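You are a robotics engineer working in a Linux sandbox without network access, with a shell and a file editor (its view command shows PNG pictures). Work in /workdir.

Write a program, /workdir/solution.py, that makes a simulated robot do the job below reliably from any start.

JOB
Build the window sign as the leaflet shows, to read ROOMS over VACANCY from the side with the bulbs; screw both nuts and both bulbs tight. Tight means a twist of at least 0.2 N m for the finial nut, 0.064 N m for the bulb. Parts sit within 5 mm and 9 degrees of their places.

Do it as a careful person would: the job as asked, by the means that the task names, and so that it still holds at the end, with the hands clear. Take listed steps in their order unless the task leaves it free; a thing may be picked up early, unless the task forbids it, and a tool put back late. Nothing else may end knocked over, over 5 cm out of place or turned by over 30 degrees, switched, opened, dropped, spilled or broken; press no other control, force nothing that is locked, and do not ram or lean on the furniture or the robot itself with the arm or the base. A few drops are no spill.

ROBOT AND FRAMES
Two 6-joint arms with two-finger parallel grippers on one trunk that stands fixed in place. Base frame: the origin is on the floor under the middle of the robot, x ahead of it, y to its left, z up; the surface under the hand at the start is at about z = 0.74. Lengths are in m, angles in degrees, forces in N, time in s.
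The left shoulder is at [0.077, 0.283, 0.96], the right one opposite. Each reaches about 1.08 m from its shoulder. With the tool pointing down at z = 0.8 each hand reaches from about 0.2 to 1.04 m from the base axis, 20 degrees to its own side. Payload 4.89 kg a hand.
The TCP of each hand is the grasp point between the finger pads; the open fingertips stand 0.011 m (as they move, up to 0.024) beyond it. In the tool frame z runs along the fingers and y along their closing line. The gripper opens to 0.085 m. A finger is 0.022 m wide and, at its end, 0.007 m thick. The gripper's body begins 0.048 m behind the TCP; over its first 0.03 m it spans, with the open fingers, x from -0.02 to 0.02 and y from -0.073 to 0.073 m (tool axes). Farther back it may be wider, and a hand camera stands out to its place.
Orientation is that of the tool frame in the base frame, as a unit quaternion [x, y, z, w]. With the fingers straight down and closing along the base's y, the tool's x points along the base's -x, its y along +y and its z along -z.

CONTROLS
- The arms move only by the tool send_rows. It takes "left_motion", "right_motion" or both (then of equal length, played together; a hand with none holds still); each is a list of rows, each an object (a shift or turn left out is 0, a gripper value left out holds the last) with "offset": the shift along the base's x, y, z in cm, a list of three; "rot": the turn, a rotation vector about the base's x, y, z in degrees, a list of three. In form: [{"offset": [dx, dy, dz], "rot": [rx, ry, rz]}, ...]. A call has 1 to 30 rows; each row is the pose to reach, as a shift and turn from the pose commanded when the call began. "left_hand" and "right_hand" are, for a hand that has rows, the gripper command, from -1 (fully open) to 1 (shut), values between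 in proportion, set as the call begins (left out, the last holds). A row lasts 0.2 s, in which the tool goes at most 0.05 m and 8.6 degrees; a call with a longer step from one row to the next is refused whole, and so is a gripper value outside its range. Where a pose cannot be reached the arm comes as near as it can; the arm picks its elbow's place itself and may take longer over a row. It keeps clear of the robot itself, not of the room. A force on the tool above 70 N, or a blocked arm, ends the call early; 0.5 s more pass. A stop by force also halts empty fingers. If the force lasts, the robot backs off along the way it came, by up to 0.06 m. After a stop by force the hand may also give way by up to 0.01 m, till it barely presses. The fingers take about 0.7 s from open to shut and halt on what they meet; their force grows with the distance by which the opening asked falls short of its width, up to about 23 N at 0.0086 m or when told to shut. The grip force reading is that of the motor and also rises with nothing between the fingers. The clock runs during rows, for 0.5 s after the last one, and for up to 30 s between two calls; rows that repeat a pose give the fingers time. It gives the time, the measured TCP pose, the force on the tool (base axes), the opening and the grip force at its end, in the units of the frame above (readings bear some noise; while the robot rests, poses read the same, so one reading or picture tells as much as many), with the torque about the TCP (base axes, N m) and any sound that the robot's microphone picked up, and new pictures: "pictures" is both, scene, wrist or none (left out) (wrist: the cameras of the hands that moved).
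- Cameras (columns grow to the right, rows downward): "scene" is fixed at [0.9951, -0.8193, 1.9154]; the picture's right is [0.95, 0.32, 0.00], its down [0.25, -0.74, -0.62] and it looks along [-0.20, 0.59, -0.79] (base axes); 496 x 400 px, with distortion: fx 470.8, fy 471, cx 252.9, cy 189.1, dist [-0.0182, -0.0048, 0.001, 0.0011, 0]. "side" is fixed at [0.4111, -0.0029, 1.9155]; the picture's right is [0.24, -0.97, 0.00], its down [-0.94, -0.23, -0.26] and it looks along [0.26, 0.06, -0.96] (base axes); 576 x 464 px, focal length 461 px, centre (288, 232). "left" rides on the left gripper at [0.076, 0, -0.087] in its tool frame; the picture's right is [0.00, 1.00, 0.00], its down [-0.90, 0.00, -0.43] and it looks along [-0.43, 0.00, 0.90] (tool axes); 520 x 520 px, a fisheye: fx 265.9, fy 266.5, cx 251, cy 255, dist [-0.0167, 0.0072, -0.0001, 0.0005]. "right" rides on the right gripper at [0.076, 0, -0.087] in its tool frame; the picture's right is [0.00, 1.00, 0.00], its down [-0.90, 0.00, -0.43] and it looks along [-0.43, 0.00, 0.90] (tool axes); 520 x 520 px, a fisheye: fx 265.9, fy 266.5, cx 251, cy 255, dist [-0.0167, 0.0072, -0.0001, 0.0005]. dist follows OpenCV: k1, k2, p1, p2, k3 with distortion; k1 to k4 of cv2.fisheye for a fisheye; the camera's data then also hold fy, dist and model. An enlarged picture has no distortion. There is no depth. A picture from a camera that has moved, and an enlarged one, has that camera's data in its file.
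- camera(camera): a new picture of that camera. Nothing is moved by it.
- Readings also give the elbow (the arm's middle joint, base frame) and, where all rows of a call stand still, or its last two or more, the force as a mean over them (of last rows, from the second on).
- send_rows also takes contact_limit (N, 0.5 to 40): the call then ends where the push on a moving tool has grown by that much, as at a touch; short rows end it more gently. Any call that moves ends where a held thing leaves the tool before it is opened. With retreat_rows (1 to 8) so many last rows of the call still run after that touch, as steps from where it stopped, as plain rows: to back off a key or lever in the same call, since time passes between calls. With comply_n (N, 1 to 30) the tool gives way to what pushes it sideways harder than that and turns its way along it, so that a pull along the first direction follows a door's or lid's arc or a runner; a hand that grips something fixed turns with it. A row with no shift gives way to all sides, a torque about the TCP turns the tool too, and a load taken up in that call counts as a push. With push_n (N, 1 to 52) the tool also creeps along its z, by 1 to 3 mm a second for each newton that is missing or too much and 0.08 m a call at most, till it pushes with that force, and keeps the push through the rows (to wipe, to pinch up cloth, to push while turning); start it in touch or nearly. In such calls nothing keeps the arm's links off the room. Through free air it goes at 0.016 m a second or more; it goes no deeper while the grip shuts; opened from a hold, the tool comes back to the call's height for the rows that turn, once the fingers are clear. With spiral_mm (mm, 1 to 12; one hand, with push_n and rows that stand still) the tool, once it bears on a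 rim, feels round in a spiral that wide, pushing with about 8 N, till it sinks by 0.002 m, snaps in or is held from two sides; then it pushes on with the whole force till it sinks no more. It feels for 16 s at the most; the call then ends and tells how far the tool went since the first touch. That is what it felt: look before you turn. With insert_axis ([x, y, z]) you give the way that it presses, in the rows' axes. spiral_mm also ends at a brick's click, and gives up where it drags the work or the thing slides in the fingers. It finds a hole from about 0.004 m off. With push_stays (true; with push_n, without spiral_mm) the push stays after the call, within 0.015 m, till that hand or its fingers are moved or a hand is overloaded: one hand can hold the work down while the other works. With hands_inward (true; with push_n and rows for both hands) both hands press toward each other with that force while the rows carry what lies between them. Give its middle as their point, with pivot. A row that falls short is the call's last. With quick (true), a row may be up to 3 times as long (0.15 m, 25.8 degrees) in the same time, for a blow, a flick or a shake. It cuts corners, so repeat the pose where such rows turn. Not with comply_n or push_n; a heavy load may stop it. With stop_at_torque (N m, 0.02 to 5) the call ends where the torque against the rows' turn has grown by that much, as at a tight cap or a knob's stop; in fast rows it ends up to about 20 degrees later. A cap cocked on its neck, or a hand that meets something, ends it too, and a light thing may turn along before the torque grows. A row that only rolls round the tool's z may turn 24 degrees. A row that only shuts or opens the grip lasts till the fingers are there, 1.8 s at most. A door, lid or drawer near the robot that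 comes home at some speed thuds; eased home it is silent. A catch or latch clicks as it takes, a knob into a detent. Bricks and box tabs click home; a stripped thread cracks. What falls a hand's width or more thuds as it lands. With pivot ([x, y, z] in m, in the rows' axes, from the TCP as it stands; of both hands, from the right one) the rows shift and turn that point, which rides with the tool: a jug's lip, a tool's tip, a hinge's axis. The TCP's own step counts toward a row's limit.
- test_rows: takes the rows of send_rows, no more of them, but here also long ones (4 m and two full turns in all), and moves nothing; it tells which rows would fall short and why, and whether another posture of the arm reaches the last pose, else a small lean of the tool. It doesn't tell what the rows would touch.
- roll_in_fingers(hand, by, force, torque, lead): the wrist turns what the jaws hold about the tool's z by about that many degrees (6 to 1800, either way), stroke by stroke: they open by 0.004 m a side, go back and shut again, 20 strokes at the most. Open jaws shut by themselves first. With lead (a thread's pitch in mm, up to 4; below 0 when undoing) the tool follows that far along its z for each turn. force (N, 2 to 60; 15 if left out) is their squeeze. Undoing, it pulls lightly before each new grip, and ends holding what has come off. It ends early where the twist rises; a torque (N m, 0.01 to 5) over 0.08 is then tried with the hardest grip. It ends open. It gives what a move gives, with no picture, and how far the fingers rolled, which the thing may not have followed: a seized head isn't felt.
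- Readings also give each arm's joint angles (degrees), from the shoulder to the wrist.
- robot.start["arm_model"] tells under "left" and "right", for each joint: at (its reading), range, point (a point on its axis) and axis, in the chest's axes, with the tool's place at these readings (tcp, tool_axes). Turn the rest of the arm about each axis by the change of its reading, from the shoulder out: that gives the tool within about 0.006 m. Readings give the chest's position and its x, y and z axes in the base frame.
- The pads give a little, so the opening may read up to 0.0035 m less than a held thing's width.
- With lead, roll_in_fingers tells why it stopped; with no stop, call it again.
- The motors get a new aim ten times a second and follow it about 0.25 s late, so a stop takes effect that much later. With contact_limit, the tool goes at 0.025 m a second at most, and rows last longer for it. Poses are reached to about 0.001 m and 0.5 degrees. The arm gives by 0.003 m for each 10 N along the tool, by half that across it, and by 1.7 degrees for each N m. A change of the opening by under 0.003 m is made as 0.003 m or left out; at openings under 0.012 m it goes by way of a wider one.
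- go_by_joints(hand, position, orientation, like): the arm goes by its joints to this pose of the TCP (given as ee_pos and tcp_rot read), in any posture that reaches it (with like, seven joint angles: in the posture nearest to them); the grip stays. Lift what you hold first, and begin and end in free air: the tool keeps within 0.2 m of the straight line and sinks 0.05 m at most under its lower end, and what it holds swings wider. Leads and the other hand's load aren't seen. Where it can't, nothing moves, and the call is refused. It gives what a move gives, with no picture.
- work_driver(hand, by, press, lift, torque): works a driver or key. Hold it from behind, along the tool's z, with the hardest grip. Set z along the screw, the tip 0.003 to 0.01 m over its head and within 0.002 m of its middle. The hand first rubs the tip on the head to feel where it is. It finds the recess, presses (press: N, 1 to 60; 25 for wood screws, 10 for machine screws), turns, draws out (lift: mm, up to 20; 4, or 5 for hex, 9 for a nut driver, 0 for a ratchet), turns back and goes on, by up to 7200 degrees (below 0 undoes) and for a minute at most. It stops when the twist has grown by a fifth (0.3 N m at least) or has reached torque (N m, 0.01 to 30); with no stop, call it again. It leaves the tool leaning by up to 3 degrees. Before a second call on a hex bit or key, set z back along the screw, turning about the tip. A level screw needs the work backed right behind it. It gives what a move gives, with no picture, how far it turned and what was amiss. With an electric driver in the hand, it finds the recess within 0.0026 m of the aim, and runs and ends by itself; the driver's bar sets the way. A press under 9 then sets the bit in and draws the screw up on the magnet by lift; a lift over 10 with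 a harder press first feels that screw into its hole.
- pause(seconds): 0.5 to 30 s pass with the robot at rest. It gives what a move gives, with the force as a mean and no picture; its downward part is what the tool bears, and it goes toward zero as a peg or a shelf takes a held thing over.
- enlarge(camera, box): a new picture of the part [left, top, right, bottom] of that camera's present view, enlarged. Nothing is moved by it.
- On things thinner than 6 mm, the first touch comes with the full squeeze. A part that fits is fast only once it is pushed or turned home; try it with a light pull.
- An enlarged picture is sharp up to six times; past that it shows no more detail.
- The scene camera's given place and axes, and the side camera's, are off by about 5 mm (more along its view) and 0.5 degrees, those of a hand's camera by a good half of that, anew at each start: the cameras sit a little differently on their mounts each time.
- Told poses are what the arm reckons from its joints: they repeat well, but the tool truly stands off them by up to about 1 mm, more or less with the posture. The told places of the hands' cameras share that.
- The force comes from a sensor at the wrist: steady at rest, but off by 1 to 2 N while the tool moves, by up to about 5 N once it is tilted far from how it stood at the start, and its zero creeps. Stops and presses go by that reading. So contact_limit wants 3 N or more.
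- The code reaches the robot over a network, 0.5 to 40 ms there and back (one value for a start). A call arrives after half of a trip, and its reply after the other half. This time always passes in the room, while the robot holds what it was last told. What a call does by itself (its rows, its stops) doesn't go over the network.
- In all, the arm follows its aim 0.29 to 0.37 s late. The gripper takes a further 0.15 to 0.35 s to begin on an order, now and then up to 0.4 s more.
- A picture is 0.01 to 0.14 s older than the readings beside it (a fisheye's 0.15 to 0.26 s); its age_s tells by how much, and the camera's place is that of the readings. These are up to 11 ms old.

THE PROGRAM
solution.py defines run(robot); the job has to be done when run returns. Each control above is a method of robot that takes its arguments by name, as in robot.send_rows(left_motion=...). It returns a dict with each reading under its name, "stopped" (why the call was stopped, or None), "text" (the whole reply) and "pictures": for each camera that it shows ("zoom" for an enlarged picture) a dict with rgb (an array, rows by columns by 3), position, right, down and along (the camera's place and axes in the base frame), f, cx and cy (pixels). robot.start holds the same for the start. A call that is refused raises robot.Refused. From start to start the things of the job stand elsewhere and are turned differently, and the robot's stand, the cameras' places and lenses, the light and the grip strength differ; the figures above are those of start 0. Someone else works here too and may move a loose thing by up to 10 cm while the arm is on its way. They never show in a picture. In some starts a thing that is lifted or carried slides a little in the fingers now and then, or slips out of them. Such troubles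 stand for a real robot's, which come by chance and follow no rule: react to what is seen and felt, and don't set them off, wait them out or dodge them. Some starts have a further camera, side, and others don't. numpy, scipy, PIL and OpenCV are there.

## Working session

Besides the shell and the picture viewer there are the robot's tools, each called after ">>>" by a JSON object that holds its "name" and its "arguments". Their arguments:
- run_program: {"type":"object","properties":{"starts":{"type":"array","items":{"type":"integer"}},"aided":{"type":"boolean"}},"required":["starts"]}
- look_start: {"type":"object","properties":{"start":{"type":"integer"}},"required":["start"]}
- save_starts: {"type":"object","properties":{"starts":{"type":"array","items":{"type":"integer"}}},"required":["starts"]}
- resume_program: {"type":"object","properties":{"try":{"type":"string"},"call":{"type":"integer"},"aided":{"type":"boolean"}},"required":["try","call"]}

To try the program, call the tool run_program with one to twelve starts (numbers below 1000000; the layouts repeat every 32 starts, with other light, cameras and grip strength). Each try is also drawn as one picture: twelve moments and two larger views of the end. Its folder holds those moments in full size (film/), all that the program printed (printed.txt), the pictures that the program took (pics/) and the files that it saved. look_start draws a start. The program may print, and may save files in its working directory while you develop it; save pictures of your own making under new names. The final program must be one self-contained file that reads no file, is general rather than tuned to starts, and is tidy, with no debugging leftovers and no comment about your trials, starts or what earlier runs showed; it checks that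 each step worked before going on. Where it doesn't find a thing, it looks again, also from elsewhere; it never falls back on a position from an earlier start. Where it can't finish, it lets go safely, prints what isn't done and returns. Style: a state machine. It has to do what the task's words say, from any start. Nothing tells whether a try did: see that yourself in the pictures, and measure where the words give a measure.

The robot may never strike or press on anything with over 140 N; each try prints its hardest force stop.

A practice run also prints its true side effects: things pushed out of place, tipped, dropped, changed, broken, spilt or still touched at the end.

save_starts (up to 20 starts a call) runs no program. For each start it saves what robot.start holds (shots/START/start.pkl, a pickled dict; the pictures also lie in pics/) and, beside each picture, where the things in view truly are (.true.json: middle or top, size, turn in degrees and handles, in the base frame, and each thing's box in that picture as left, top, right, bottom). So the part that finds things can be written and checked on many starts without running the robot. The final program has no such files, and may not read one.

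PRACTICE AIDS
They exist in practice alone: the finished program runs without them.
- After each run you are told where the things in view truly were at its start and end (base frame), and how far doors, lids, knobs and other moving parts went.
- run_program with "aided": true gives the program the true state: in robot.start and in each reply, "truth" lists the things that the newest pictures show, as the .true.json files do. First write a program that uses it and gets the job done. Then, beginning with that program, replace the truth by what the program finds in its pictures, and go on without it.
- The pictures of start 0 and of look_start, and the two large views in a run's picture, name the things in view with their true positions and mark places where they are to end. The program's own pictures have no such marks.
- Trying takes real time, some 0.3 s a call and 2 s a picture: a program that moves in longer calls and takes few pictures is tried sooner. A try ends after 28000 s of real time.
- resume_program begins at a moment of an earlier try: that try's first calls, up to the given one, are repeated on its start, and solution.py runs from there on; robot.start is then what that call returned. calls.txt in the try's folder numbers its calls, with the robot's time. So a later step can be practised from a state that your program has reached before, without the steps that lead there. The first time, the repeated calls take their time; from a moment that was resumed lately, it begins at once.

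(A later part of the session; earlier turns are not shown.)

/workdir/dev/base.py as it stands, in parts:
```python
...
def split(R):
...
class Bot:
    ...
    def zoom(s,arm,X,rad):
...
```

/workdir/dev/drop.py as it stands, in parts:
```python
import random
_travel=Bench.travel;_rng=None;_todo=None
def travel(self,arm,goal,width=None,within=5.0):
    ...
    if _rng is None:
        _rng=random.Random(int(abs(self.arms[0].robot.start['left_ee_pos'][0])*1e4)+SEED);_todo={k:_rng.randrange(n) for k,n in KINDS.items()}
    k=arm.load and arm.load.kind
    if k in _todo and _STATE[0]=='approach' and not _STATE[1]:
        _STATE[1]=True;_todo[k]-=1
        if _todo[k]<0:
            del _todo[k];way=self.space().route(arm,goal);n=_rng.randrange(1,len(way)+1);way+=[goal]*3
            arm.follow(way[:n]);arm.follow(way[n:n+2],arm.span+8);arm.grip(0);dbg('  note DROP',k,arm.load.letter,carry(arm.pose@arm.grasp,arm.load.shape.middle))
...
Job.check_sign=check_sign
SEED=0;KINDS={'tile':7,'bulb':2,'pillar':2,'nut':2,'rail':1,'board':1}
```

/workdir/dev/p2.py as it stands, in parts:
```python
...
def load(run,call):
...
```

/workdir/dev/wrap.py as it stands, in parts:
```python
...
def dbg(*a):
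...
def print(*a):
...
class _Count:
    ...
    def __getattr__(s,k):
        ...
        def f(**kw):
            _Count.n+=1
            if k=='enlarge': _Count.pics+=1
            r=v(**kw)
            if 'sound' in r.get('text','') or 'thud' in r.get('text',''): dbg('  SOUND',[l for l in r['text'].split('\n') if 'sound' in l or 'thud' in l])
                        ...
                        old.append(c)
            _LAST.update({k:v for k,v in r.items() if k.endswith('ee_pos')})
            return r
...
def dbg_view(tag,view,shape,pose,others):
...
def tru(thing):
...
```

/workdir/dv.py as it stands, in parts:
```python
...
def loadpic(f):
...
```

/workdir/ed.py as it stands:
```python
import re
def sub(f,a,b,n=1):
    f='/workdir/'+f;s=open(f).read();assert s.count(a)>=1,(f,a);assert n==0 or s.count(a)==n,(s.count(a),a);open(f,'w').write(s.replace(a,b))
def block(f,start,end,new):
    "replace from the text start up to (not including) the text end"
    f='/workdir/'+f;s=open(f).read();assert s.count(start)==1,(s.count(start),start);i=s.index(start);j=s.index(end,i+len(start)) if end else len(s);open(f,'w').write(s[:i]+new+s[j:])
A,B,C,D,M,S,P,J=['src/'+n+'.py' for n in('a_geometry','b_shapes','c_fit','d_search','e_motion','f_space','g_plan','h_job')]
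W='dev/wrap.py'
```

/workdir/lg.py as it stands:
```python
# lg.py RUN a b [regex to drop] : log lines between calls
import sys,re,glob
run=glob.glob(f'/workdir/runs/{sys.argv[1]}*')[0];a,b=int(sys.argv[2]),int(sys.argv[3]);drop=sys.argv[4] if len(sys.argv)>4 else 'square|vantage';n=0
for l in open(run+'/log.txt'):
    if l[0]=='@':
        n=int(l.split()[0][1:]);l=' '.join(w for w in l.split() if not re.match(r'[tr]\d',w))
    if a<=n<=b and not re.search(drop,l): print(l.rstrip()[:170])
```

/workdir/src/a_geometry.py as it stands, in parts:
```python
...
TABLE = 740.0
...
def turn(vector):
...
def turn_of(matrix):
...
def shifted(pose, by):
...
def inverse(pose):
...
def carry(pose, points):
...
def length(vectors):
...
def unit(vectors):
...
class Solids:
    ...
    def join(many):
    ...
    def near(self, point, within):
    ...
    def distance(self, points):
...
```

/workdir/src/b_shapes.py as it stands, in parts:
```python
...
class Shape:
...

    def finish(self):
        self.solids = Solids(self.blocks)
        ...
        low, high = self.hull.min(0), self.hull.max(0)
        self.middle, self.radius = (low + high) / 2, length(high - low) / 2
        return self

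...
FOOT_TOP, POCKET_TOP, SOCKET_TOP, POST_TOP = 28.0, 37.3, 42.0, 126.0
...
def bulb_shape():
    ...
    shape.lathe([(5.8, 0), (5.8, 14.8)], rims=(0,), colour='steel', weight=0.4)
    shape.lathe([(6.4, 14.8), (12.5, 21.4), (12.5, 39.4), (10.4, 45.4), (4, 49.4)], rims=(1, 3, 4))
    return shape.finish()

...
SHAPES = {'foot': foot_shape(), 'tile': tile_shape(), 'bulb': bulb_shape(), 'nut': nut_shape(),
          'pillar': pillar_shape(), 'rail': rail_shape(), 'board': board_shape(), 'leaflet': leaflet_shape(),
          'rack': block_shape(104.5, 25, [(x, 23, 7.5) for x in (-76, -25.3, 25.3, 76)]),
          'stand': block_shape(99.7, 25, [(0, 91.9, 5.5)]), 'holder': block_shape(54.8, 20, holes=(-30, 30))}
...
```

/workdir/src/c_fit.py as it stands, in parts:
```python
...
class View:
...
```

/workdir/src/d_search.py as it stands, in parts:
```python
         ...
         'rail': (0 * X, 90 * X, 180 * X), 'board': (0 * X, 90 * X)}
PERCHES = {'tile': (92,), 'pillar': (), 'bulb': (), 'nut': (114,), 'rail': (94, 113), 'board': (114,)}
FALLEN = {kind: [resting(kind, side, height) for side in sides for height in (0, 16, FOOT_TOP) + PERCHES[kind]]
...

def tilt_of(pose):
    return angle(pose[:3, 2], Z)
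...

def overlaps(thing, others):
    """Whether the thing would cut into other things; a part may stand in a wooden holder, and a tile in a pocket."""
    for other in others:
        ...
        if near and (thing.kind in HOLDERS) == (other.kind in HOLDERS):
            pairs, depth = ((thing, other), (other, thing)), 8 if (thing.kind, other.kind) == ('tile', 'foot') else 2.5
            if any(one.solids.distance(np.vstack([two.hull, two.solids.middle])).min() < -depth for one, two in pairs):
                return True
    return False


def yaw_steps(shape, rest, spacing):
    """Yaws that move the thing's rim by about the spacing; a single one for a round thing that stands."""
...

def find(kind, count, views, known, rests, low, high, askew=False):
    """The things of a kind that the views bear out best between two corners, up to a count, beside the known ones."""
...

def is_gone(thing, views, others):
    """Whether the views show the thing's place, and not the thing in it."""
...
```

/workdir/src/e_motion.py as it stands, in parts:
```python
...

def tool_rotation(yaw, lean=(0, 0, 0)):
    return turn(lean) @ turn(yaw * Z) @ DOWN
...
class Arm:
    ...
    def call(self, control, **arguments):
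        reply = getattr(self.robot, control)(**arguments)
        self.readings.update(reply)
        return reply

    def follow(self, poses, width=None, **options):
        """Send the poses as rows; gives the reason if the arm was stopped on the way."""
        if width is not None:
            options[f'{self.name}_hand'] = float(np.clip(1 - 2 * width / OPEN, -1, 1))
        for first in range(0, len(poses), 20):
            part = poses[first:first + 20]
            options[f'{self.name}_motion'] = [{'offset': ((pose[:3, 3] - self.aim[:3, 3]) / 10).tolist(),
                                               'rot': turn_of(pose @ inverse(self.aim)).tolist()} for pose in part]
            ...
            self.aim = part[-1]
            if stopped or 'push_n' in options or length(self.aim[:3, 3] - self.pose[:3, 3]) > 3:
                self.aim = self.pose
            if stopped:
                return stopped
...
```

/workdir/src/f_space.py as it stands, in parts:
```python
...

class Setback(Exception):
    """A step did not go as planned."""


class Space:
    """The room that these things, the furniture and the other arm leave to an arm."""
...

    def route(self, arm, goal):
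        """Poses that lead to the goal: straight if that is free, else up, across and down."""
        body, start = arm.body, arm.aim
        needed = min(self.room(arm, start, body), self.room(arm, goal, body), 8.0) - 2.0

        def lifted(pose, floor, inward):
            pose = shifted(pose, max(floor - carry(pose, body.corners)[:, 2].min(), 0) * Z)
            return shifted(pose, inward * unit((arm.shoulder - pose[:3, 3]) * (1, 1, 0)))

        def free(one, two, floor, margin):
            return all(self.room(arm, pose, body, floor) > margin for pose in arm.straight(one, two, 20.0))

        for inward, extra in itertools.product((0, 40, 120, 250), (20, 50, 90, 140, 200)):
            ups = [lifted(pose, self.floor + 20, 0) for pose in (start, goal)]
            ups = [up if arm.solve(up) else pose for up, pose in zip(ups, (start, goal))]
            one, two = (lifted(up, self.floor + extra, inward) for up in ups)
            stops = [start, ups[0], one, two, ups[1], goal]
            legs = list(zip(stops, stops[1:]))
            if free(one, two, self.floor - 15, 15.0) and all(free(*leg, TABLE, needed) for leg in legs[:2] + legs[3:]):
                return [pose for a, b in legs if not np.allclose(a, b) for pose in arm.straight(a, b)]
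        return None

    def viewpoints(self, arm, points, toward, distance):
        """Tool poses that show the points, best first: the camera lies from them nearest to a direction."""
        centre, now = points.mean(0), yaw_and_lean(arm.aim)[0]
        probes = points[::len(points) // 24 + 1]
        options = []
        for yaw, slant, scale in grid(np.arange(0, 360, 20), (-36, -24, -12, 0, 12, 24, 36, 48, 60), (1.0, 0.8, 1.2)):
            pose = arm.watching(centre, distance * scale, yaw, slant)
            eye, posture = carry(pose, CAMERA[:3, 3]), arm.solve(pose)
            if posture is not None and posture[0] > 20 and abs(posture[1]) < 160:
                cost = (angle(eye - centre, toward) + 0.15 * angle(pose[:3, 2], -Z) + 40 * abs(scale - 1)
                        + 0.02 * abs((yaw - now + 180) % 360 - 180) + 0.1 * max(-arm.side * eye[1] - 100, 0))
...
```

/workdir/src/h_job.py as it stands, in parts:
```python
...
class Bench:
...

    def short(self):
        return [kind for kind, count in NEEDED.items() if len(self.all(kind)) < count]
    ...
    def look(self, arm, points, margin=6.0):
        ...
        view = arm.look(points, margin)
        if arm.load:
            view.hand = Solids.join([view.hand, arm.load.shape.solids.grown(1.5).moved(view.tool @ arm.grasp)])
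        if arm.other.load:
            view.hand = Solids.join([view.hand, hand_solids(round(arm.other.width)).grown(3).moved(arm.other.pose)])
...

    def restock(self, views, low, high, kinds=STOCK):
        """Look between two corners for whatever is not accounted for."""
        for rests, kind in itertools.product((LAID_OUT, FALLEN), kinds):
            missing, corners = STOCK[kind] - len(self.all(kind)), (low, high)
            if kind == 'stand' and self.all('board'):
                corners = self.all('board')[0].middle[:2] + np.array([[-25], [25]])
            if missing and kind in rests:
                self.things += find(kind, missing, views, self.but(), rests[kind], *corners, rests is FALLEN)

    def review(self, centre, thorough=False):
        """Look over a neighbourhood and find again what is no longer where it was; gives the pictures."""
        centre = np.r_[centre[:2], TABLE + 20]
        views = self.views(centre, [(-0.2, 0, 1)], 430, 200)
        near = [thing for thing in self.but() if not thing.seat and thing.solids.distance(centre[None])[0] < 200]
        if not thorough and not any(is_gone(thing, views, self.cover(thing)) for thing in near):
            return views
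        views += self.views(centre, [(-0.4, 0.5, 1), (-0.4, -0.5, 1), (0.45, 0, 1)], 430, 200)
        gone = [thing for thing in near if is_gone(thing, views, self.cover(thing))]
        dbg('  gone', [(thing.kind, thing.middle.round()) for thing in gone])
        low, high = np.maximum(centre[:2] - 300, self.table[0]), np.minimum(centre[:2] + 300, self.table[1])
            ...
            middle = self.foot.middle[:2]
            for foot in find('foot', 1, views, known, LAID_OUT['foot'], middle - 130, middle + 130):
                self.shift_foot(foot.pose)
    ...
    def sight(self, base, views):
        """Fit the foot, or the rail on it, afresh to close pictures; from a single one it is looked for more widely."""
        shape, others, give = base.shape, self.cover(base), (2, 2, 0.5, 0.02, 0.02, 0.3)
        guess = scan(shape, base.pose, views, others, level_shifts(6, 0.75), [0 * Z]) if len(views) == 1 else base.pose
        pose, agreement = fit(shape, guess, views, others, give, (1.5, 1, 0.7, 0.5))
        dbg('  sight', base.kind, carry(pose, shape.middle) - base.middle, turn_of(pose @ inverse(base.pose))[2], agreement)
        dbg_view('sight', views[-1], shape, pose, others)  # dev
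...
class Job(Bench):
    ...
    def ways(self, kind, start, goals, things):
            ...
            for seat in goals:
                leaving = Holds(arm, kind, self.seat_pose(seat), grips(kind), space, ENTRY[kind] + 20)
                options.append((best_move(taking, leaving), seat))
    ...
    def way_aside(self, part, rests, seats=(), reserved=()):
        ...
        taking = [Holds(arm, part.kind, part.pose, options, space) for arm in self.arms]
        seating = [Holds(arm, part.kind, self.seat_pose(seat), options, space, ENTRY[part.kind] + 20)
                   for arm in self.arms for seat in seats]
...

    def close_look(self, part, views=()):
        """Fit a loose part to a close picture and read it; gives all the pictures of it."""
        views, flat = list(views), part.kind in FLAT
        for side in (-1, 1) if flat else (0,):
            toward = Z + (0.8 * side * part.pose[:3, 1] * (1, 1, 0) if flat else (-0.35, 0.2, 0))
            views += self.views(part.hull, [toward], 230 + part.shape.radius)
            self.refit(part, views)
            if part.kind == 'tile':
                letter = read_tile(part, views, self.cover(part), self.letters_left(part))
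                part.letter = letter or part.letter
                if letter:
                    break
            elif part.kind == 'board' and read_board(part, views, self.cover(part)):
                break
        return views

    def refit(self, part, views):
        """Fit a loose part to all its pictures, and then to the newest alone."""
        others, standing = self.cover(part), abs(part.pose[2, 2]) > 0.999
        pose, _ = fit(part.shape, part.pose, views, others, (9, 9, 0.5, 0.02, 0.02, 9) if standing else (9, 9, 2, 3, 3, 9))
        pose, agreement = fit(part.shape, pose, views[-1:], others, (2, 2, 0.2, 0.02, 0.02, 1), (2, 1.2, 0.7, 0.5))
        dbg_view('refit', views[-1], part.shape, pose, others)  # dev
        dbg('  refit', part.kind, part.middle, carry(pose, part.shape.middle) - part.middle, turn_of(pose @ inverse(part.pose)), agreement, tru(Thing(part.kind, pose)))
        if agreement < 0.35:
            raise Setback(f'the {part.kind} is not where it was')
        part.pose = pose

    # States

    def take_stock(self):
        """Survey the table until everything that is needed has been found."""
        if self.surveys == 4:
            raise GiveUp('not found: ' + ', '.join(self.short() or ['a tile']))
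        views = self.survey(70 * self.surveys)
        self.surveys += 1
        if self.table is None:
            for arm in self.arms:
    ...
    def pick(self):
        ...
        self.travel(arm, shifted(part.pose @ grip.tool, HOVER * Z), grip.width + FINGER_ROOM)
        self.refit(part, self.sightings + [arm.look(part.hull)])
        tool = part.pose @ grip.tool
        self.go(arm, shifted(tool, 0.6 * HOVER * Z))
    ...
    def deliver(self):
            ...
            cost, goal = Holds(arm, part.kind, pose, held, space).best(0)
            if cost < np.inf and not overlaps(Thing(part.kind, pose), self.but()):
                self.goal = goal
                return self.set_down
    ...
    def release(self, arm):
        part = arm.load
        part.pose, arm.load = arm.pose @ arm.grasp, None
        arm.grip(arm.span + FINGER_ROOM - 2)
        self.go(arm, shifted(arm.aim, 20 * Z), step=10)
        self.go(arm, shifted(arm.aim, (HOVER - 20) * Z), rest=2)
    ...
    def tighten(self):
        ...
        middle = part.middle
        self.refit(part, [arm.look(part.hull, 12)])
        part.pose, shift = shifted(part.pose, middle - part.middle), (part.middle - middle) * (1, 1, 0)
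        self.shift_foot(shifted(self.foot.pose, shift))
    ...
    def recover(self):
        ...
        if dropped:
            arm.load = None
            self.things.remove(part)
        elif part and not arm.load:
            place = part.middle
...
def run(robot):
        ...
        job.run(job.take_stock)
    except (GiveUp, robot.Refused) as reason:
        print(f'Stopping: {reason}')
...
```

```bash
cd /workdir && cp -r src /tmp/src_026 && cat > /tmp/e.py <<'E'
from ed import *
# route
block(S,"    def route(self, arm, goal):","    def viewpoints(",'''    def route(self, arm, goal):
        """Poses that lead up from where the hand is, across, and down to the goal; None if there is no free way."""
        body, ends = arm.body, (arm.aim, goal)
        needed = min([self.room(arm, pose, body) for pose in ends] + [8.0]) - 2.0

        def free(one, two, floor=TABLE, margin=needed):
            return all(self.room(arm, pose, body, floor) > margin for pose in arm.straight(one, two, 20.0))

        def lifted(pose, extra, share=1.0):
            return shifted(pose, share * max(self.floor + extra - carry(pose, body.corners)[:, 2].min(), 0) * Z)

        def risen(pose):
            ups = (lifted(pose, 20, share) for share in (1, 0.7, 0.4))
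            return next((up for up in ups if arm.solve(up) and free(pose, up)), pose)

        def aloft(up, extra, inward):
            way = unit((arm.shoulder - up[:3, 3]) * (1, 1, 0))
            for aside, bearing in [(0, 0), *itertools.product((40, 90), (0, 45, -45, 90, -90, 180))]:
                top = shifted(lifted(up, extra), inward * way + aside * turn(bearing * Z) @ way)
                if self.room(arm, top, body, self.floor - 15) > 15 and free(up, top):
                    return top
            return None

        ups = [risen(pose) for pose in ends]
        for inward, extra in itertools.product((0, 120, 250), (20, 50, 90, 140, 200)):
            one, two = (aloft(up, extra, inward) for up in ups)
            if one is not None and two is not None and free(one, two, self.floor - 15, 15.0):
                stops = [arm.aim, ups[0], one, two, ups[1], goal]
                return [pose for a, b in zip(stops, stops[1:]) if not np.allclose(a, b) for pose in arm.straight(a, b)]
        return None

''')
# refused and chunks
sub(M,'''        reply = getattr(self.robot, control)(**arguments)
        self.readings.update(reply)
''','''        try:
            reply = getattr(self.robot, control)(**arguments)
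        except self.robot.Refused as refusal:
            raise Setback(str(refusal)) from refusal
        self.readings.update(reply)
''')
sub(M,'''        for first in range(0, len(poses), 20):
            part = poses[first:first + 20]
''','''        while poses:
            part, poses = poses[:20], poses[20:]
''')
sub(M,'''            if stopped or 'push_n' in options or length(self.aim[:3, 3] - self.pose[:3, 3]) > 3:
                self.aim = self.pose
''','''            if stopped or length(self.aim[:3, 3] - self.pose[:3, 3]) > 3:
                self.aim = self.pose
                poses = poses and self.straight(self.aim, poses[0]) + poses[1:]
''')
sub(S,'''class Setback(Exception):
    """A step did not go as planned."""


''','')
sub(M,'''def tool_rotation(''','''class Setback(Exception):
    """A step did not go as planned."""


def tool_rotation(''')
sub(J,"except (GiveUp, robot.Refused) as reason:","except GiveUp as reason:")
# bulb middle
sub(B,"    def finish(self):","    def finish(self, middle=None):")
sub(B,'''        self.middle, self.radius = (low + high) / 2, length(high - low) / 2
''','''        self.middle, self.radius = (low + high) / 2 if middle is None else middle, length(high - low) / 2
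''')
sub(B,'''(4, 49.4)], rims=(1, 3, 4))
    return shape.finish()''','''(4, 49.4)], rims=(1, 3, 4))
    return shape.finish(middle=32 * Z)''')
# search
block(D,"PERCHES = ","def tilt_of",'''LEANING = {'tile': (45 * X, 45 * Y), 'pillar': (50 * X,), 'bulb': (55 * X, 125 * X), 'nut': (), 'rail': (),
           'board': (20 * X, 55 * X)}
PERCHES = {'tile': (92,), 'pillar': (), 'bulb': (), 'nut': (114,), 'rail': (94, 113), 'board': (114,)}
FALLEN = {kind: [resting(kind, side, height) for side in sides for height in (0, 16, FOOT_TOP) + PERCHES[kind]]
          + [resting(kind, side, height) for side in LEANING[kind] for height in (0, FOOT_TOP)]
          for kind, sides in SIDES.items()}


''')
sub(D,'''def yaw_steps(''','''def hovers(thing, others, by):
    """Whether the thing's lower half is more than so far from the table and from all other things."""
    hull = thing.hull[thing.hull[:, 2] <= thing.middle[2]]
    under = solids_of(others).near(thing.middle, thing.shape.radius + 30)
    return min(hull[:, 2].min() - TABLE, under.distance(hull).min()) > by


def yaw_steps(''')
block(D,"def find(kind","def is_gone",'''def find(kind, count, views, known, rests, low, high, least=0.5):
    """The things of a kind that the views bear out best between two corners, up to a count, beside the known ones."""
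    shape, fallen = SHAPES[kind], rests is FALLEN.get(kind)
    votes = Votes(views, low - shape.radius, high + shape.radius, 6.0 if shape.radius > 60 else 3.0)
    proposals = [(score, Thing(kind, pose)) for rest in rests
                 for score, pose in votes.proposals(shape, rest, yaw_steps(shape, rest, 2.5 * votes.pitch))]
    guesses = (thing.pose for _, thing in sorted(proposals, key=lambda proposal: -proposal[0])
               if ((low < thing.middle[:2]) & (thing.middle[:2] < high)).all()
               and not overlaps(thing, known, 4.0 * fallen) and not hovers(thing, known, 10))
    trials = [confirm(kind, guess, views, known) for guess in itertools.islice(guesses, 2 * count + 3 + len(rests))]
    trials.sort(key=lambda trial: -trial[1])
    if fallen and trials and trials[0][1] < 0.85:
        trials += [confirm(kind, thing.pose, views, known, askew=True) for thing, quality in trials[:4] if quality > 0.1]
    found = []
    for thing, quality in sorted(trials, key=lambda trial: -trial[1]):
        if quality > least and len(found) < count and not overlaps(thing, known + found) and not hovers(thing, known, 10):
            dbg('  found', kind, thing.middle, turn_of(thing.pose), quality, tru(thing))
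            found.append(thing)
    if not found: dbg('  short of', kind, [(t.middle.round(), round(q, 2)) for t, q in sorted(trials, key=lambda trial: -trial[1])[:3]])
    return found


def right_way_round(thing, views, others):
    """Of the thing's pose and its half turns, the one for which most edges speak and fewest against."""
    def evidence(pose):
        good, total = sum(Trace(thing.shape, pose, view, others, 0.5).agreement() for view in views)
        return good - 0.6 * total

    turned = [fit(thing.shape, spun(thing.pose, thing.shape, 180 * axis), views, others, (1, 1, 1, 1, 1, 1), (1.2, 0.6))[0]
              for axis in (X, Y, Z)]
    best = max(turned, key=evidence)
    dbg('  round', evidence(thing.pose), [evidence(pose) for pose in turned])
    return best if evidence(best) > evidence(thing.pose) + 0.1 * abs(evidence(best)) + 3 else thing.pose


''')
sub(D,'''def overlaps(thing, others):
    """Whether the thing would cut into other things; a part may stand in a wooden holder, and a tile in a pocket."""''','''def overlaps(thing, others, leeway=0.0):
    """Whether the thing would cut into other things; a part may stand in a wooden holder, and a tile in a pocket."""''')
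sub(D,'''            pairs, depth = ((thing, other), (other, thing)), 8 if (thing.kind, other.kind) == ('tile', 'foot') else 2.5
            if any(one.solids.distance(np.vstack([two.hull, two.solids.middle])).min() < -depth for one, two in pairs):
                return True
''','''            depth = 8 if (thing.kind, other.kind) == ('tile', 'foot') else 2.5 + leeway * (thing.kind != other.kind)
            if any(one.solids.distance(np.vstack([two.hull, two.solids.middle])).min() < -depth
                   for one, two in ((thing, other), (other, thing))):
                return True
''')
block(J,"    def restock(","    def review(",'''    def restock(self, views, low, high, kinds=STOCK):
        """Look between two corners for whatever is not accounted for: as it is laid out, then as it may have fallen."""
        for kind in filter(self.missing, kinds):
            corners, least = (low, high), 0.35 if kind in ('foot', 'leaflet') else 0.5
            if kind == 'stand' and self.all('board'):
                corners = self.all('board')[0].middle[:2] + np.array([[-25], [25]])
            self.things += find(kind, self.missing(kind), views, self.but(), LAID_OUT[kind], *corners, least)
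        for kind in filter(self.missing, (kind for kind in kinds if kind in FALLEN)):
            for guess in find(kind, self.missing(kind) + 2, views, self.but(), FALLEN[kind], low, high, 0.25):
                if self.missing(kind):
                    self.things += self.scrutinise(guess)[0]

    def scrutinise(self, guess):
        """The part, as a list of one or none, that close pictures show near a guess, however it lies; with these."""
        towards = [Z + 0.55 * turn(bearing * Z) @ X for bearing in (60, 300, 180)]
        views, middle = self.views(guess.hull, towards, 250 + guess.shape.radius, 60), guess.middle[:2]
        return find(guess.kind, 1, views, self.but(guess), FALLEN[guess.kind], middle - 45, middle + 45), views

''')
sub(J,'''    def short(self):''','''    def missing(self, kind):
        return STOCK[kind] - len(self.all(kind))

    def short(self):''')
sub(J,"middle - 130, middle + 130):","middle - 130, middle + 130, 0.35):")
block(J,"        guess = scan(shape, base.pose, views, others, level_shifts(6, 0.75)","        dbg('  sight'",'''        pose, agreement = fit(shape, base.pose, views, others, give, (1.5, 1, 0.7, 0.5))
        if agreement < 0.8:
            guess = scan(shape, base.pose, views, others, level_shifts(6, 0.75), [0 * Z])
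            other = fit(shape, guess, views, others, give, (1.5, 1, 0.7, 0.5))
            pose, agreement = other if other[1] > agreement + 0.08 else (pose, agreement)
''')
sub(J,'''"""Fit the foot, or the rail on it, afresh to close pictures; from a single one it is looked for more widely."""''','''"""Fit the foot, or the rail on it, afresh to close pictures."""''')
block(J,"    def close_look(","    # States",'''    def close_look(self, part, views=()):
        """Fit a loose part to a close picture and read it; gives all the pictures of it."""
        views, flat = list(views), part.kind in FLAT
        for side in (-1, 1) if flat else (0,):
            toward = Z + (0.8 * side * part.pose[:3, 1] * (1, 1, 0) if flat else (-0.35, 0.2, 0))
            views += self.views(part.hull, [toward], 230 + part.shape.radius)
            if not self.refit(part, views, 0.72):
                found, views = self.scrutinise(part)
                if not found:
                    self.things.remove(part)
                    raise Setback(f'the {part.kind} is not where it was')
                part.pose = found[0].pose
            if part.kind == 'tile':
                letter = read_tile(part, views, self.cover(part), self.letters_left(part))
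                part.letter = letter or part.letter
                if letter:
                    break
            else:
                part.pose = right_way_round(part, views, self.cover(part))
                if part.kind == 'board' and read_board(part, views, self.cover(part)):
                    break
        return views

    def refit(self, part, views, least):
        """Fit a part to all its pictures, and then to the newest alone; tells whether so many of its edges match."""
        others, standing = self.cover(part), abs(part.pose[2, 2]) > 0.999
        give = (9, 9, 0.5, 0.02, 0.02, 9) if standing else (9, 9, 2, 3, 3, 9)
        pose, _ = fit(part.shape, part.pose, views, others, give)
        pose, agreement = fit(part.shape, pose, views[-1:], others, (2, 2, 0.2, 0.02, 0.02, 1), (2, 1.2, 0.7, 0.5))
        dbg_view('refit', views[-1], part.shape, pose, others)  # dev
        dbg('  refit', part.kind, part.middle, carry(pose, part.shape.middle) - part.middle, turn_of(pose @ inverse(part.pose)), agreement, tru(Thing(part.kind, pose)))
        if agreement > least:
            part.pose = pose
        return agreement > least

''')
sub(J,'''        self.refit(part, self.sightings + [arm.look(part.hull)])
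''','''        if not self.refit(part, self.sightings + [arm.look(part.hull)], 0.62 if part.setbacks < 1 else 0.35):
            raise Setback(f'the {part.kind} is not where it was')
''')
sub(J,'''        self.refit(part, [arm.look(part.hull, 12)])
''','''        if not self.refit(part, [arm.look(part.hull, 12)], 0.35):
            raise Setback(f'the {seat} is not where it was')
''')
sub(J,'''            arm.load = None
            self.things.remove(part)
''','''            part.pose, arm.load = arm.pose @ arm.grasp, None
            self.things.remove(part)
''')
sub(J,'''        if arm.load:
            return self.deliver
        return self.inspect if''','''        if arm.load and part.setbacks >= 3:
            self.seat = self.goal = part.home = None
        if arm.load:
            return self.deliver
        return self.inspect if''')
sub(J,"grips(kind), space, ENTRY[kind] + 20)","grips(kind), space, ENTRY[kind] + 30)")
sub(J,"options, space, ENTRY[part.kind] + 20)","options, space, ENTRY[part.kind] + 30)")
sub(J,'''            if cost < np.inf and not overlaps(Thing(part.kind, pose), self.but()):
''','''            if (cost < np.inf and not overlaps(Thing(part.kind, pose), self.but())
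                    and space.route(arm, shifted(goal @ held[0].tool, HOVER * Z)) is not None):
''')
E
python /tmp/e.py && cat > /tmp/t.py <<'E'
import sys;sys.path.insert(0,'/workdir/dev');sys.path.insert(0,'/workdir')
from p2 import *
job=load('027_start46',265)
arm=job.arm;goal=job.over_seat(20);sp=job.space();t=time.time()
for p in sp.route(arm,goal): print(p[:3,3])
print(time.time()-t)
E
python /tmp/t.py; grep -B8 "no free way" runs/025_start45/log.txt | cut -c1-150 | head -12
```

```text
[ 660.93 -174.89  919.2 ]
[ 685.89 -161.77  919.18]
[ 710.86 -148.64  919.16]
[ 725.92 -161.8   900.13]
[ 740.98 -174.96  881.09]
[ 740.98 -174.96  855.72]
0.03933262825012207
@618 p218 t1379 r964 plan tile Y
  plan right None 57.17 pick (-0.09,[-0.09 30.03 0]) place [548 -285 740] (-0.00,[-0 -60 0]) [-6.93 0 40]
@618 p218 t1379 r964 pick tile Y
  refit tile [548.41 -285.43 759.07] [-1.24 0.52 0.69] [-0.29 -0.04 0.09] 0.98 T[-0.8 0.1 -0.2] 89/90
  shut 13.60 [1.2 -0.3 0.6] 28.70
  regard [-0.41 -0.5 -0.12] [-0 0.03 -0.05] 0.96 0.96 13.60
@626 p220 t1392 r969 deliver tile Y
@626 p220 t1392 r969 set_down tile Y
!! set_down: there is no free way for the hand
```

```bash
cd /workdir && cat > /tmp/e.py <<'E'
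from ed import *
sub(W,"            if k=='enlarge': _Count.pics+=1\n","            if k=='enlarge': _Count.pics+=1;open('zooms.txt','a').write(f\"{_Count.pics} {kw['camera']} {_LAST.get(kw['camera']+'_gripper_width',0.085)}\\n\")\n")
sub(W,"if k.endswith('ee_pos')})","if k.endswith(('ee_pos','gripper_width'))})")
sub('dev/drop.py',"_todo={k:_rng.randrange(n) for k,n in KINDS.items()}","_todo={k:set(_rng.sample(range(n),m)) for k,(n,m) in KINDS.items()};_n.update({k:-1 for k in KINDS})")
sub('dev/drop.py',"""_todo[k]-=1
        if _todo[k]<0:
            del _todo[k];way""","""_n[k]+=1
        if _n[k] in _todo[k]:
            way""")
sub('dev/drop.py',"_rng=None;_todo=None","_rng=None;_todo=None;_n={}")
sub('dev/drop.py',"SEED=0;KINDS={'tile':7,'bulb':2,'pillar':2,'nut':2,'rail':1,'board':1}","MOST_SETBACKS=30\nSEED=1;KINDS={'tile':(9,3),'bulb':(2,0),'pillar':(2,1),'nut':(2,1),'rail':(1,1),'board':(1,1)}")
E
python /tmp/e.py && cat >> dv.py <<'E'
def zooms(run,job,a,b):
    run=glob.glob(f'/workdir/runs/{run}*')[0];Zs={int(l.split()[0]):l.split()[1:] for l in open(run+'/zooms.txt')}
    allf=sorted(glob.glob(f'{run}/pics/*zoom.png'),key=lambda f:int(os.path.basename(f).split('_')[0]));off=int(open(f'{run}/offset.txt').read()) if os.path.exists(f'{run}/offset.txt') else 0
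    return [View(loadpic(allf[n-1-off]),job.arms[Zs[n][0]=='right'].lens,1000*float(Zs[n][1])) for n in range(a,b+1)]
E
cat > ds.py <<'E'
# ds.py RUN... : compact story of drop runs
import sys,glob,re
for r in sys.argv[1:]:
  for run in sorted(glob.glob(f'/workdir/runs/{r}*')):
    L=open(run+'/log.txt').read().splitlines();print('==',run.split('/')[-1],[l for l in L if l[0]=='@'][-1]);out=[];n=0;seen=False
    for l in L:
        w=l.split()
        if l[0]=='@':
            n=w[0][1:];st=w[4]
            if st in('set_down','hand_over','draw_out') and seen or st=='take_stock' and int(n)>0: out.append(st)
            continue
        if 'DROP' in l: print('   ',' '.join(out)[:420]);out=[f'@{n} DROP {w[2]}'];seen=True
        elif w[0]=='!!' and 'injected' not in l: out.append(f'[{n} '+' '.join(w[1:])[:60]+']')
        elif w[0]=='found' and seen:
            v=re.findall(r'-?\d+\.?\d*',l);out.append(f'{w[1][:3]}(z{float(v[2]):.0f} {v[6]}'+(f' t{v[-1]}' if ' T[' in l else '')+')')
        elif w[0]=='short' and seen and 0: out.append('-')
    print('   ',' '.join(out)[:620])
E
python build.py dev -x dev/drop.py
```

```text
(no output)
```

>>> {"name": "run_program", "arguments": {"starts": [72,73,74,75], "aided": true}}

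```text
start 72: the program ran to its end; ended at 4230 s after 2450 calls; force stops 0; side effects: none; picture: runs/028_start72/film.png
truly, at the start (base frame, m): sign foot middle [0.808, -0.136, 0.803], turned -91.0 degrees; letter v tile middle [0.604, -0.077, 0.772], turned -118.0 degrees; letter a tile middle [0.679, 0.303, 0.772], turned -75.0 degrees; letter c tile middle [0.689, 0.194, 0.772], turned -10.0 degrees; letter a tile middle [0.865, 0.294, 0.772], turned -79.0 degrees; letter n tile middle [0.536, 0.307, 0.772], turned -7.0 degrees; letter c tile middle [0.896, 0.193, 0.772], turned 67.0 degrees; letter y tile middle [0.662, 0.409, 0.772], turned 16.0 degrees; top rail middle [0.539, -0.123, 0.75], turned -93.0 degrees; rooms board middle [0.94, -0.5, 0.786], turned -106.0 degrees; pillar middle [0.598, -0.161, 0.773], turned -177.0 degrees; pillar middle [0.596, -0.36, 0.773], turned 115.0 degrees; finial nut middle [0.655, -0.629, 0.754], turned 47.0 degrees; bulb middle [0.694, -0.322, 0.752], turned -38.0 degrees; finial nut middle [0.518, -0.359, 0.754], turned -6.0 degrees; bulb middle [0.823, -0.453, 0.752], turned -147.0 degrees
truly, at the end (base frame, m): sign foot middle [0.808, -0.136, 0.803], turned -91.0 degrees; letter v tile middle [0.83, -0.002, 0.8], turned -92.0 degrees; letter a tile middle [0.829, -0.047, 0.8], turned -92.0 degrees; letter c tile middle [0.662, 0.0, 0.772], turned -30.0 degrees; letter a tile middle [0.828, -0.136, 0.8], turned -92.0 degrees; letter n tile middle [0.826, -0.182, 0.8], turned -92.0 degrees; letter c tile middle [0.896, 0.193, 0.772], turned 67.0 degrees; letter y tile middle [0.824, -0.272, 0.8], turned -91.0 degrees; top rail middle [0.539, -0.123, 0.75], turned -93.0 degrees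; rooms board middle [0.94, -0.5, 0.786], turned -106.0 degrees; pillar middle [0.598, -0.161, 0.773], turned -177.0 degrees; pillar middle [0.596, -0.36, 0.773], turned 115.0 degrees; finial nut middle [0.655, -0.629, 0.754], turned 47.0 degrees; bulb middle [0.771, -0.317, 0.801], turned -156.0 degrees; finial nut middle [0.518, -0.359, 0.754], turned -6.0 degrees; bulb middle [0.78, 0.046, 0.801], turned 168.0 degrees
[230] approach: dropped (injected)
[241] inspect: the tile A does not sit
[307] approach: dropped (injected)
[2449] Stopping: too many attempts failed
[2450] Not done: tile C, tile C, left pillar, right pillar, rail, left nut, right nut, board
real 1762 calls 2450 pics 735

start 73: the program ran to its end; ended at 2236 s after 903 calls; force stops 0; side effects: none; picture: runs/028_start73/film.png
truly, at the start (base frame, m): sign foot middle [0.692, 0.009, 0.803], turned -94.0 degrees; letter v tile middle [0.805, 0.101, 0.772], turned -24.0 degrees; letter a tile middle [0.794, 0.204, 0.772], turned -79.0 degrees; letter c tile middle [0.507, 0.542, 0.772], turned -143.0 degrees; letter a tile middle [0.464, 0.288, 0.772], turned 135.0 degrees; letter n tile middle [0.584, 0.05, 0.772], turned 168.0 degrees; letter c tile middle [0.485, 0.439, 0.772], turned -67.0 degrees; letter y tile middle [0.595, 0.496, 0.772], turned 75.0 degrees; top rail middle [0.511, -0.073, 0.75], turned -96.0 degrees; rooms board middle [0.857, -0.341, 0.786], turned -80.0 degrees; pillar middle [0.51, -0.342, 0.773], turned -52.0 degrees; pillar middle [0.691, -0.414, 0.773], turned 70.0 degrees; finial nut middle [0.681, -0.252, 0.754], turned 50.0 degrees; bulb middle [0.558, -0.518, 0.752], turned -85.0 degrees; finial nut middle [0.496, -0.457, 0.754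], turned 134.0 degrees; bulb middle [0.639, -0.504, 0.752], turned -106.0 degrees
truly, at the end (base frame, m): sign foot middle [0.692, 0.009, 0.803], turned -94.0 degrees; letter v tile middle [0.717, 0.143, 0.8], turned -94.0 degrees; letter a tile middle [0.711, 0.008, 0.8], turned -94.0 degrees; letter c tile middle [0.705, -0.081, 0.8], turned -94.0 degrees; letter a tile middle [0.721, 0.098, 0.8], turned -94.0 degrees; letter n tile middle [0.708, -0.037, 0.8], turned 86.0 degrees; letter c tile middle [0.717, 0.053, 0.8], turned -94.0 degrees; letter y tile middle [0.702, -0.127, 0.8], turned -94.0 degrees; top rail middle [0.615, 0.022, 0.803], turned 52.0 degrees; rooms board middle [0.857, -0.341, 0.786], turned -80.0 degrees; pillar middle [0.7, -0.174, 0.801], turned -99.0 degrees; pillar middle [0.725, 0.189, 0.801], turned -135.0 degrees; finial nut middle [0.681, -0.252, 0.754], turned 50.0 degrees; bulb middle [0.673, 0.193, 0.801], turned -141.0 degrees; finial nut middle [0.496, -0.457, 0.754], turned 134.0 degrees; bulb middle [0.647, -0.17, 0.801], turned -131.0 degrees
[164] approach: dropped (injected)
[256] approach: dropped (injected)
[265] inspect: the tile N does not sit
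[323] approach: dropped (injected)
[531] approach: dropped (injected)
[644] approach: dropped (injected)
[902] Stopping: not found: rail
[903] Not done: rail, left nut, right nut, board
real 1466 calls 903 pics 320

start 74: the program ran to its end; ended at 5898 s after 2868 calls; force stops 0; side effects: none; picture: runs/028_start74/film.png
truly, at the start (base frame, m): sign foot middle [0.899, -0.121, 0.803], turned -92.0 degrees; letter v tile middle [0.941, 0.216, 0.772], turned -23.0 degrees; letter a tile middle [0.715, -0.103, 0.772], turned -51.0 degrees; letter c tile middle [0.64, 0.119, 0.772], turned 152.0 degrees; letter a tile middle [0.932, 0.16, 0.772], turned 72.0 degrees; letter n tile middle [0.812, 0.329, 0.772], turned 137.0 degrees; letter c tile middle [0.8, 0.122, 0.772], turned -151.0 degrees; letter y tile middle [0.806, 0.255, 0.772], turned -76.0 degrees; top rail middle [0.657, -0.12, 0.75], turned -89.0 degrees; rooms board middle [0.869, -0.473, 0.786], turned -97.0 degrees; pillar middle [0.695, -0.44, 0.773], turned 150.0 degrees; pillar middle [0.717, -0.181, 0.773], turned -64.0 degrees; finial nut middle [0.765, -0.466, 0.754], turned -46.0 degrees; bulb middle [0.712, -0.632, 0.752], turned 15.0 degrees; finial nut middle [1.0, -0.377, 0.754], turned -97.0 degrees; bulb middle [0.776, -0.372, 0.752], turned -31.0 degrees
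truly, at the end (base frame, m): sign foot middle [0.849, -0.113, 0.803], turned -92.0 degrees; letter v tile middle [0.874, 0.021, 0.8], turned -92.0 degrees; letter a tile middle [0.868, -0.113, 0.8], turned -92.0 degrees; letter c tile middle [0.865, -0.203, 0.8], turned -92.0 degrees; letter a tile middle [0.871, -0.024, 0.8], turned -92.0 degrees; letter n tile middle [0.867, -0.158, 0.8], turned 88.0 degrees; letter c tile middle [0.87, -0.069, 0.8], turned -92.0 degrees; letter y tile middle [0.863, -0.249, 0.8], turned -92.0 degrees; top rail middle [0.698, -0.149, 0.75], turned -90.0 degrees; rooms board middle [0.869, -0.473, 0.786], turned -97.0 degrees; pillar middle [0.862, -0.295, 0.801], turned -133.0 degrees; pillar middle [0.876, 0.068, 0.801], turned 0.0 degrees; finial nut middle [0.765, -0.466, 0.754], turned -46.0 degrees; bulb middle [0.81, -0.294, 0.801], turned 107.0 degrees; finial nut middle [1.0, -0.377, 0.754], turned -97.0 degrees; bulb middle [0.824, 0.07, 0.801], turned -124.0 degrees
[203] approach: dropped (injected)
[383] approach: dropped (injected)
[538] approach: dropped (injected)
[679] approach: dropped (injected)
[2867] Stopping: too many attempts failed
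[2868] Not done: rail, left nut, right nut, board
real 2699 calls 2868 pics 665

start 75: the program ran to its end; ended at 2212 s after 1065 calls; force stops 0; side effects: sign nut was dropped, not set down; sign rail was dropped, not set down; sign board was dropped, not set down; picture: runs/028_start75/film.png
truly, at the start (base frame, m): sign foot middle [0.837, 0.026, 0.803], turned -87.0 degrees; letter v tile middle [0.913, 0.294, 0.772], turned -11.0 degrees; letter a tile middle [0.737, 0.063, 0.772], turned 96.0 degrees; letter c tile middle [0.601, 0.407, 0.772], turned -170.0 degrees; letter a tile middle [0.583, 0.349, 0.772], turned 118.0 degrees; letter n tile middle [0.736, 0.241, 0.772], turned 118.0 degrees; letter c tile middle [0.952, -0.084, 0.772], turned -177.0 degrees; letter y tile middle [0.917, 0.407, 0.772], turned -140.0 degrees; top rail middle [0.649, -0.051, 0.75], turned -94.0 degrees; rooms board middle [0.866, -0.323, 0.786], turned -91.0 degrees; pillar middle [0.956, -0.229, 0.773], turned -156.0 degrees; pillar middle [0.572, -0.277, 0.773], turned 13.0 degrees; finial nut middle [0.672, -0.328, 0.754], turned 141.0 degrees; bulb middle [0.79, -0.397, 0.752], turned -28.0 degrees; finial nut middle [0.563, -0.159, 0.754], turned 45.0 degrees; bulb middle [0.683, -0.453, 0.752], turned -130.0 degrees
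truly, at the end (base frame, m): sign foot middle [0.837, 0.026, 0.803], turned -87.0 degrees; letter v tile middle [0.85, 0.162, 0.8], turned -88.0 degrees; letter a tile middle [0.856, 0.027, 0.8], turned -87.0 degrees; letter c tile middle [0.854, 0.072, 0.8], turned -87.0 degrees; letter a tile middle [0.852, 0.117, 0.8], turned -88.0 degrees; letter n tile middle [0.857, -0.019, 0.8], turned -88.0 degrees; letter c tile middle [0.859, -0.063, 0.8], turned -87.0 degrees; letter y tile middle [0.862, -0.108, 0.8], turned -87.0 degrees; top rail middle [0.857, 0.026, 0.844], turned 92.0 degrees; rooms board middle [0.857, 0.026, 0.883], turned -87.0 degrees; pillar middle [0.864, -0.155, 0.801], turned 150.0 degrees; pillar middle [0.849, 0.209, 0.801], turned 174.0 degrees; finial nut middle [0.865, -0.155, 0.876], turned -168.0 degrees; bulb middle [0.797, 0.206, 0.801], turned -68.0 degrees; finial nut middle [0.849, 0.209, 0.876], turned -101.0 degrees; bulb middle [0.812, -0.157, 0.801], turned 175.0 degrees
[279] approach: dropped (injected)
[304] approach: dropped (injected)
[384] approach: dropped (injected)
[392] inspect: the tile Y does not sit
[643] approach: dropped (injected)
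[655] inspect: the left pillar does not sit
[718] approach: stopped in row 6 (right hand): the held thing left the tool; the commanded pose is now the measured one
[728] inspect: the right pillar does not sit
[808] approach: dropped (injected)
[925] approach: dropped (injected)
[1017] approach: dropped (injected)
[1065] The sign is built.
real 1228 calls 1065 pics 348
```

```bash
cd /workdir && python ds.py 028; python lg.py 028_start72 330 420 'square|vantage|regard|sight|peck|lowered|height|gone \(\)|round' | cut -c1-170 | head -40
```

```text
== 028_start72 @2449 p735 t4225 r1761 choose tile 
    
    @227 DROP tile [231 inspect: the tile A does not sit] til(z800 0.98 t0) til(z788 0.47 t0) til(z788 0.45 t0) til(z800 0.96 t0)
    @304 DROP tile til(z748 0.97 t90) til(z746 0.70 t90) til(z776 0.48 t90) til(z746 0.90 t90) set_down set_down set_down set_down set_down set_down set_down set_down set_down set_down set_down set_down set_down set_down set_down set_down set_down set_down set_down set_down set_down set_down set_down set_down set_down set_down set_down set_down set_down set_down set_down set_down set_down set_down set_down set_down set_down set_down set_down set_down set_down set_down set_down set_down set_down set_down set_down set_down set_down set_down set_down set_down set_down set_down set_down set_down set_down set_down set_dow
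== 028_start73 @902 p320 t2202 r1460 take_stock rail 
    
    @161 DROP tile til(z760 0.92 t90) til(z760 0.93 t90)
    @253 DROP tile [257 inspect: the tile N does not sit] til(z746 0.92 t90) til(z800 0.44 t0) til(z760 0.36 t0) til(z746 0.85 t90) set_down
    @320 DROP tile til(z746 0.90 t90) til(z746 0.40 t90) til(z746 0.79 t90) set_down
    @528 DROP pillar pil(z766 0.84 t125) pil(z743 0.58 t0) pil(z751 0.39 t125) pil(z766 0.70 t125) hand_over set_down hand_over
    @641 DROP rail rai(z838 0.41 t16) take_stock rai(z844 0.38 t16) rai(z863 0.29 t16) rai(z778 0.27 t16) take_stock rai(z789 0.39 t16) rai(z750 0.31 t16) rai(z863 0.29 t16) take_stock rai(z750 0.54 t16) take_stock rai(z777 0.56 t16) rai(z844 0.35 t16) rai(z869 0.28 t16) take_stock [902 Stopping: not found: rail] [902 Not done: rail, left nut, right nut, board]
== 028_start74 @2867 p665 t5894 r2698 choose rail 
    
    @200 DROP tile til(z778 0.54 t0) til(z803 0.94 t0) til(z788 0.57 t0) til(z788 0.44 t0) til(z800 0.86 t0) set_down set_down
    @380 DROP tile til(z774 0.89 t90) til(z793 0.51 t0) til(z852 0.45 t0) til(z776 0.93 t90) set_down set_down
    @535 DROP tile til(z746 0.88 t90) til(z788 0.46 t90) til(z852 0.37 t0) til(z745 0.82 t90) set_down set_down
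    @676 DROP pillar pil(z773 0.92 t0) hand_over hand_over set_down hand_over hand_over set_down hand_over hand_over set_down hand_over hand_over set_down hand_over hand_over set_down hand_over hand_over set_down hand_over hand_over set_down hand_over hand_over set_down hand_over hand_over set_down hand_over hand_over set_down hand_over hand_over set_down hand_over hand_over set_down hand_over hand_over set_down hand_over hand_over set_down hand_over hand_over set_down hand_over hand_over set_down hand_over hand_over set_down hand_over hand_over set_down hand_over hand_over set_down hand_over hand_over set_down hand_
== 028_start75 @1065 p348 t2212 r1228 check_sign board 
    
    @276 DROP tile til(z772 0.97 t0)
    @301 DROP tile til(z746 0.87 t90) til(z852 0.45 t0) til(z765 0.28 t90) til(z746 0.99 t90) set_down
    @381 DROP tile [385 inspect: the tile Y does not sit] til(z774 0.95 t90) til(z803 0.47 t90) til(z838 0.36 t0) til(z774 0.96 t90) set_down set_down set_down set_down set_down
    @640 DROP pillar [644 inspect: the left pillar does not sit] pil(z801 0.91 t0) pil(z751 0.66 t0) pil(z751 0.51 t0) pil(z800 0.82 t0) [717 approach: stopped in row 6 (right hand): the held thing left] [719 inspect: the right pillar does not sit] pil(z773 0.92 t0) hand_over hand_over
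    @805 DROP rail rai(z756 0.88 t90) rai(z757 0.90 t90) draw_out rai(z750 0.51 t90) rai(z756 0.99 t90) hand_over
    @922 DROP nut nut(z782 0.81 t0) nut(z750 0.35 t0) nut(z750 0.30 t0) nut(z781 0.81 t0)
    @1014 DROP board boa(z806 0.93 t0) boa(z806 0.97 t0) [1065 The sign is built.]
@332 p117 plan tile A
  plan left tile A 29.43 pick (101.33,[-29.41 -5.89 0]) place [827.76 -135.63 767.78] (88.61,[-29.98 0.74 0]) [4 0 37.07]
@332 p117 pick tile A
  refit tile [864.87 294.41 771.79] [0.53 -0.08 -0.47] [0 -0 -0.61] 0.97 T[0.4 0.3 -0.7] -79/0
  shut 13.50 [-1.4 -0.4 0.6] 29.00
@340 p119 deliver tile A
@340 p119 approach tile A
@344 p121 insert tile A
@353 p124 inspect tile A
  gauge tile A [-0.22 -0.11 -0.12] [-0.19 -0.09 -0.18] 0.94
@356 p126 choose tile A
@356 p126 examine tile
  refit tile [881.66 -279.16 746.13] [0.98 -0.39 0.74] [0.2 0.46 -0] 0.94 T[0.6 -0.5 -0.1] -179/90
  read C [0 0 0] 0.00 0.00
  refit tile [882.64 -279.55 746.87] [-0.16 0.31 -1.58] [1.6 3.53 0.43] 0.76 T[0.5 -0.2 -1.7] -179/90
  read C [0 0 0] 0.00 0.00
@365 p129 plan tile
  note plan B (right,64.00,90.00) 91.89
@365 p129 pick tile
  refit tile [882.48 -279.23 745.28] [-0.1 0.34 0.95] [-1.33 -0.57 -0.03] 0.86 T[0.4 0.1 -0.8] -179/90
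  shut 63.90 [0 0.2 2.3] 29.00
@374 p131 deliver tile
@374 p131 set_down tile
@383 p133 choose tile
@383 p133 examine tile
  refit tile [662 -30 746] [-0.15 0.43 1.16] [0.21 -0.37 -0.02] 0.98 T[-1.2 0.4 0.2] -150/90
  read C [0 0 0] 0.00 0.00
  refit tile [661.85 -29.57 747.16] [-0.07 -0.03 -0.06] [0.03 -0.1 -0.02] 0.98 T[-1.2 0.4 0.1] -150/90
  read C [0 0 0] 0.00 0.00
@389 p136 plan tile
  plan right None 103.57 pick (-59.82,[39.17 22.09 -0]) place [662 -30 740] (30.00,[22.5 -38.97 0]) [0 2.83 36.83]
@389 p136 pick tile
  refit tile [661.77 -29.6 747.1] [0.55 0.79 0.12] [0.13 -0.02 0.07] 0.98 T[-0.7 1.2 0.2] -150/90
  shut 39.90 [1.2 1.2 0.7] 28.80
@397 p138 deliver tile
@397 p138 set_down tile
@407 p140 choose tile
@407 p140 examine tile
  refit tile [662 -30 772] [0.48 -0.33 -0.41] [0 0 -0.52] 0.98 T[-0.5 0.7 -0.4] -61/180
  read C [0 180 0] 0.30 0.30
```

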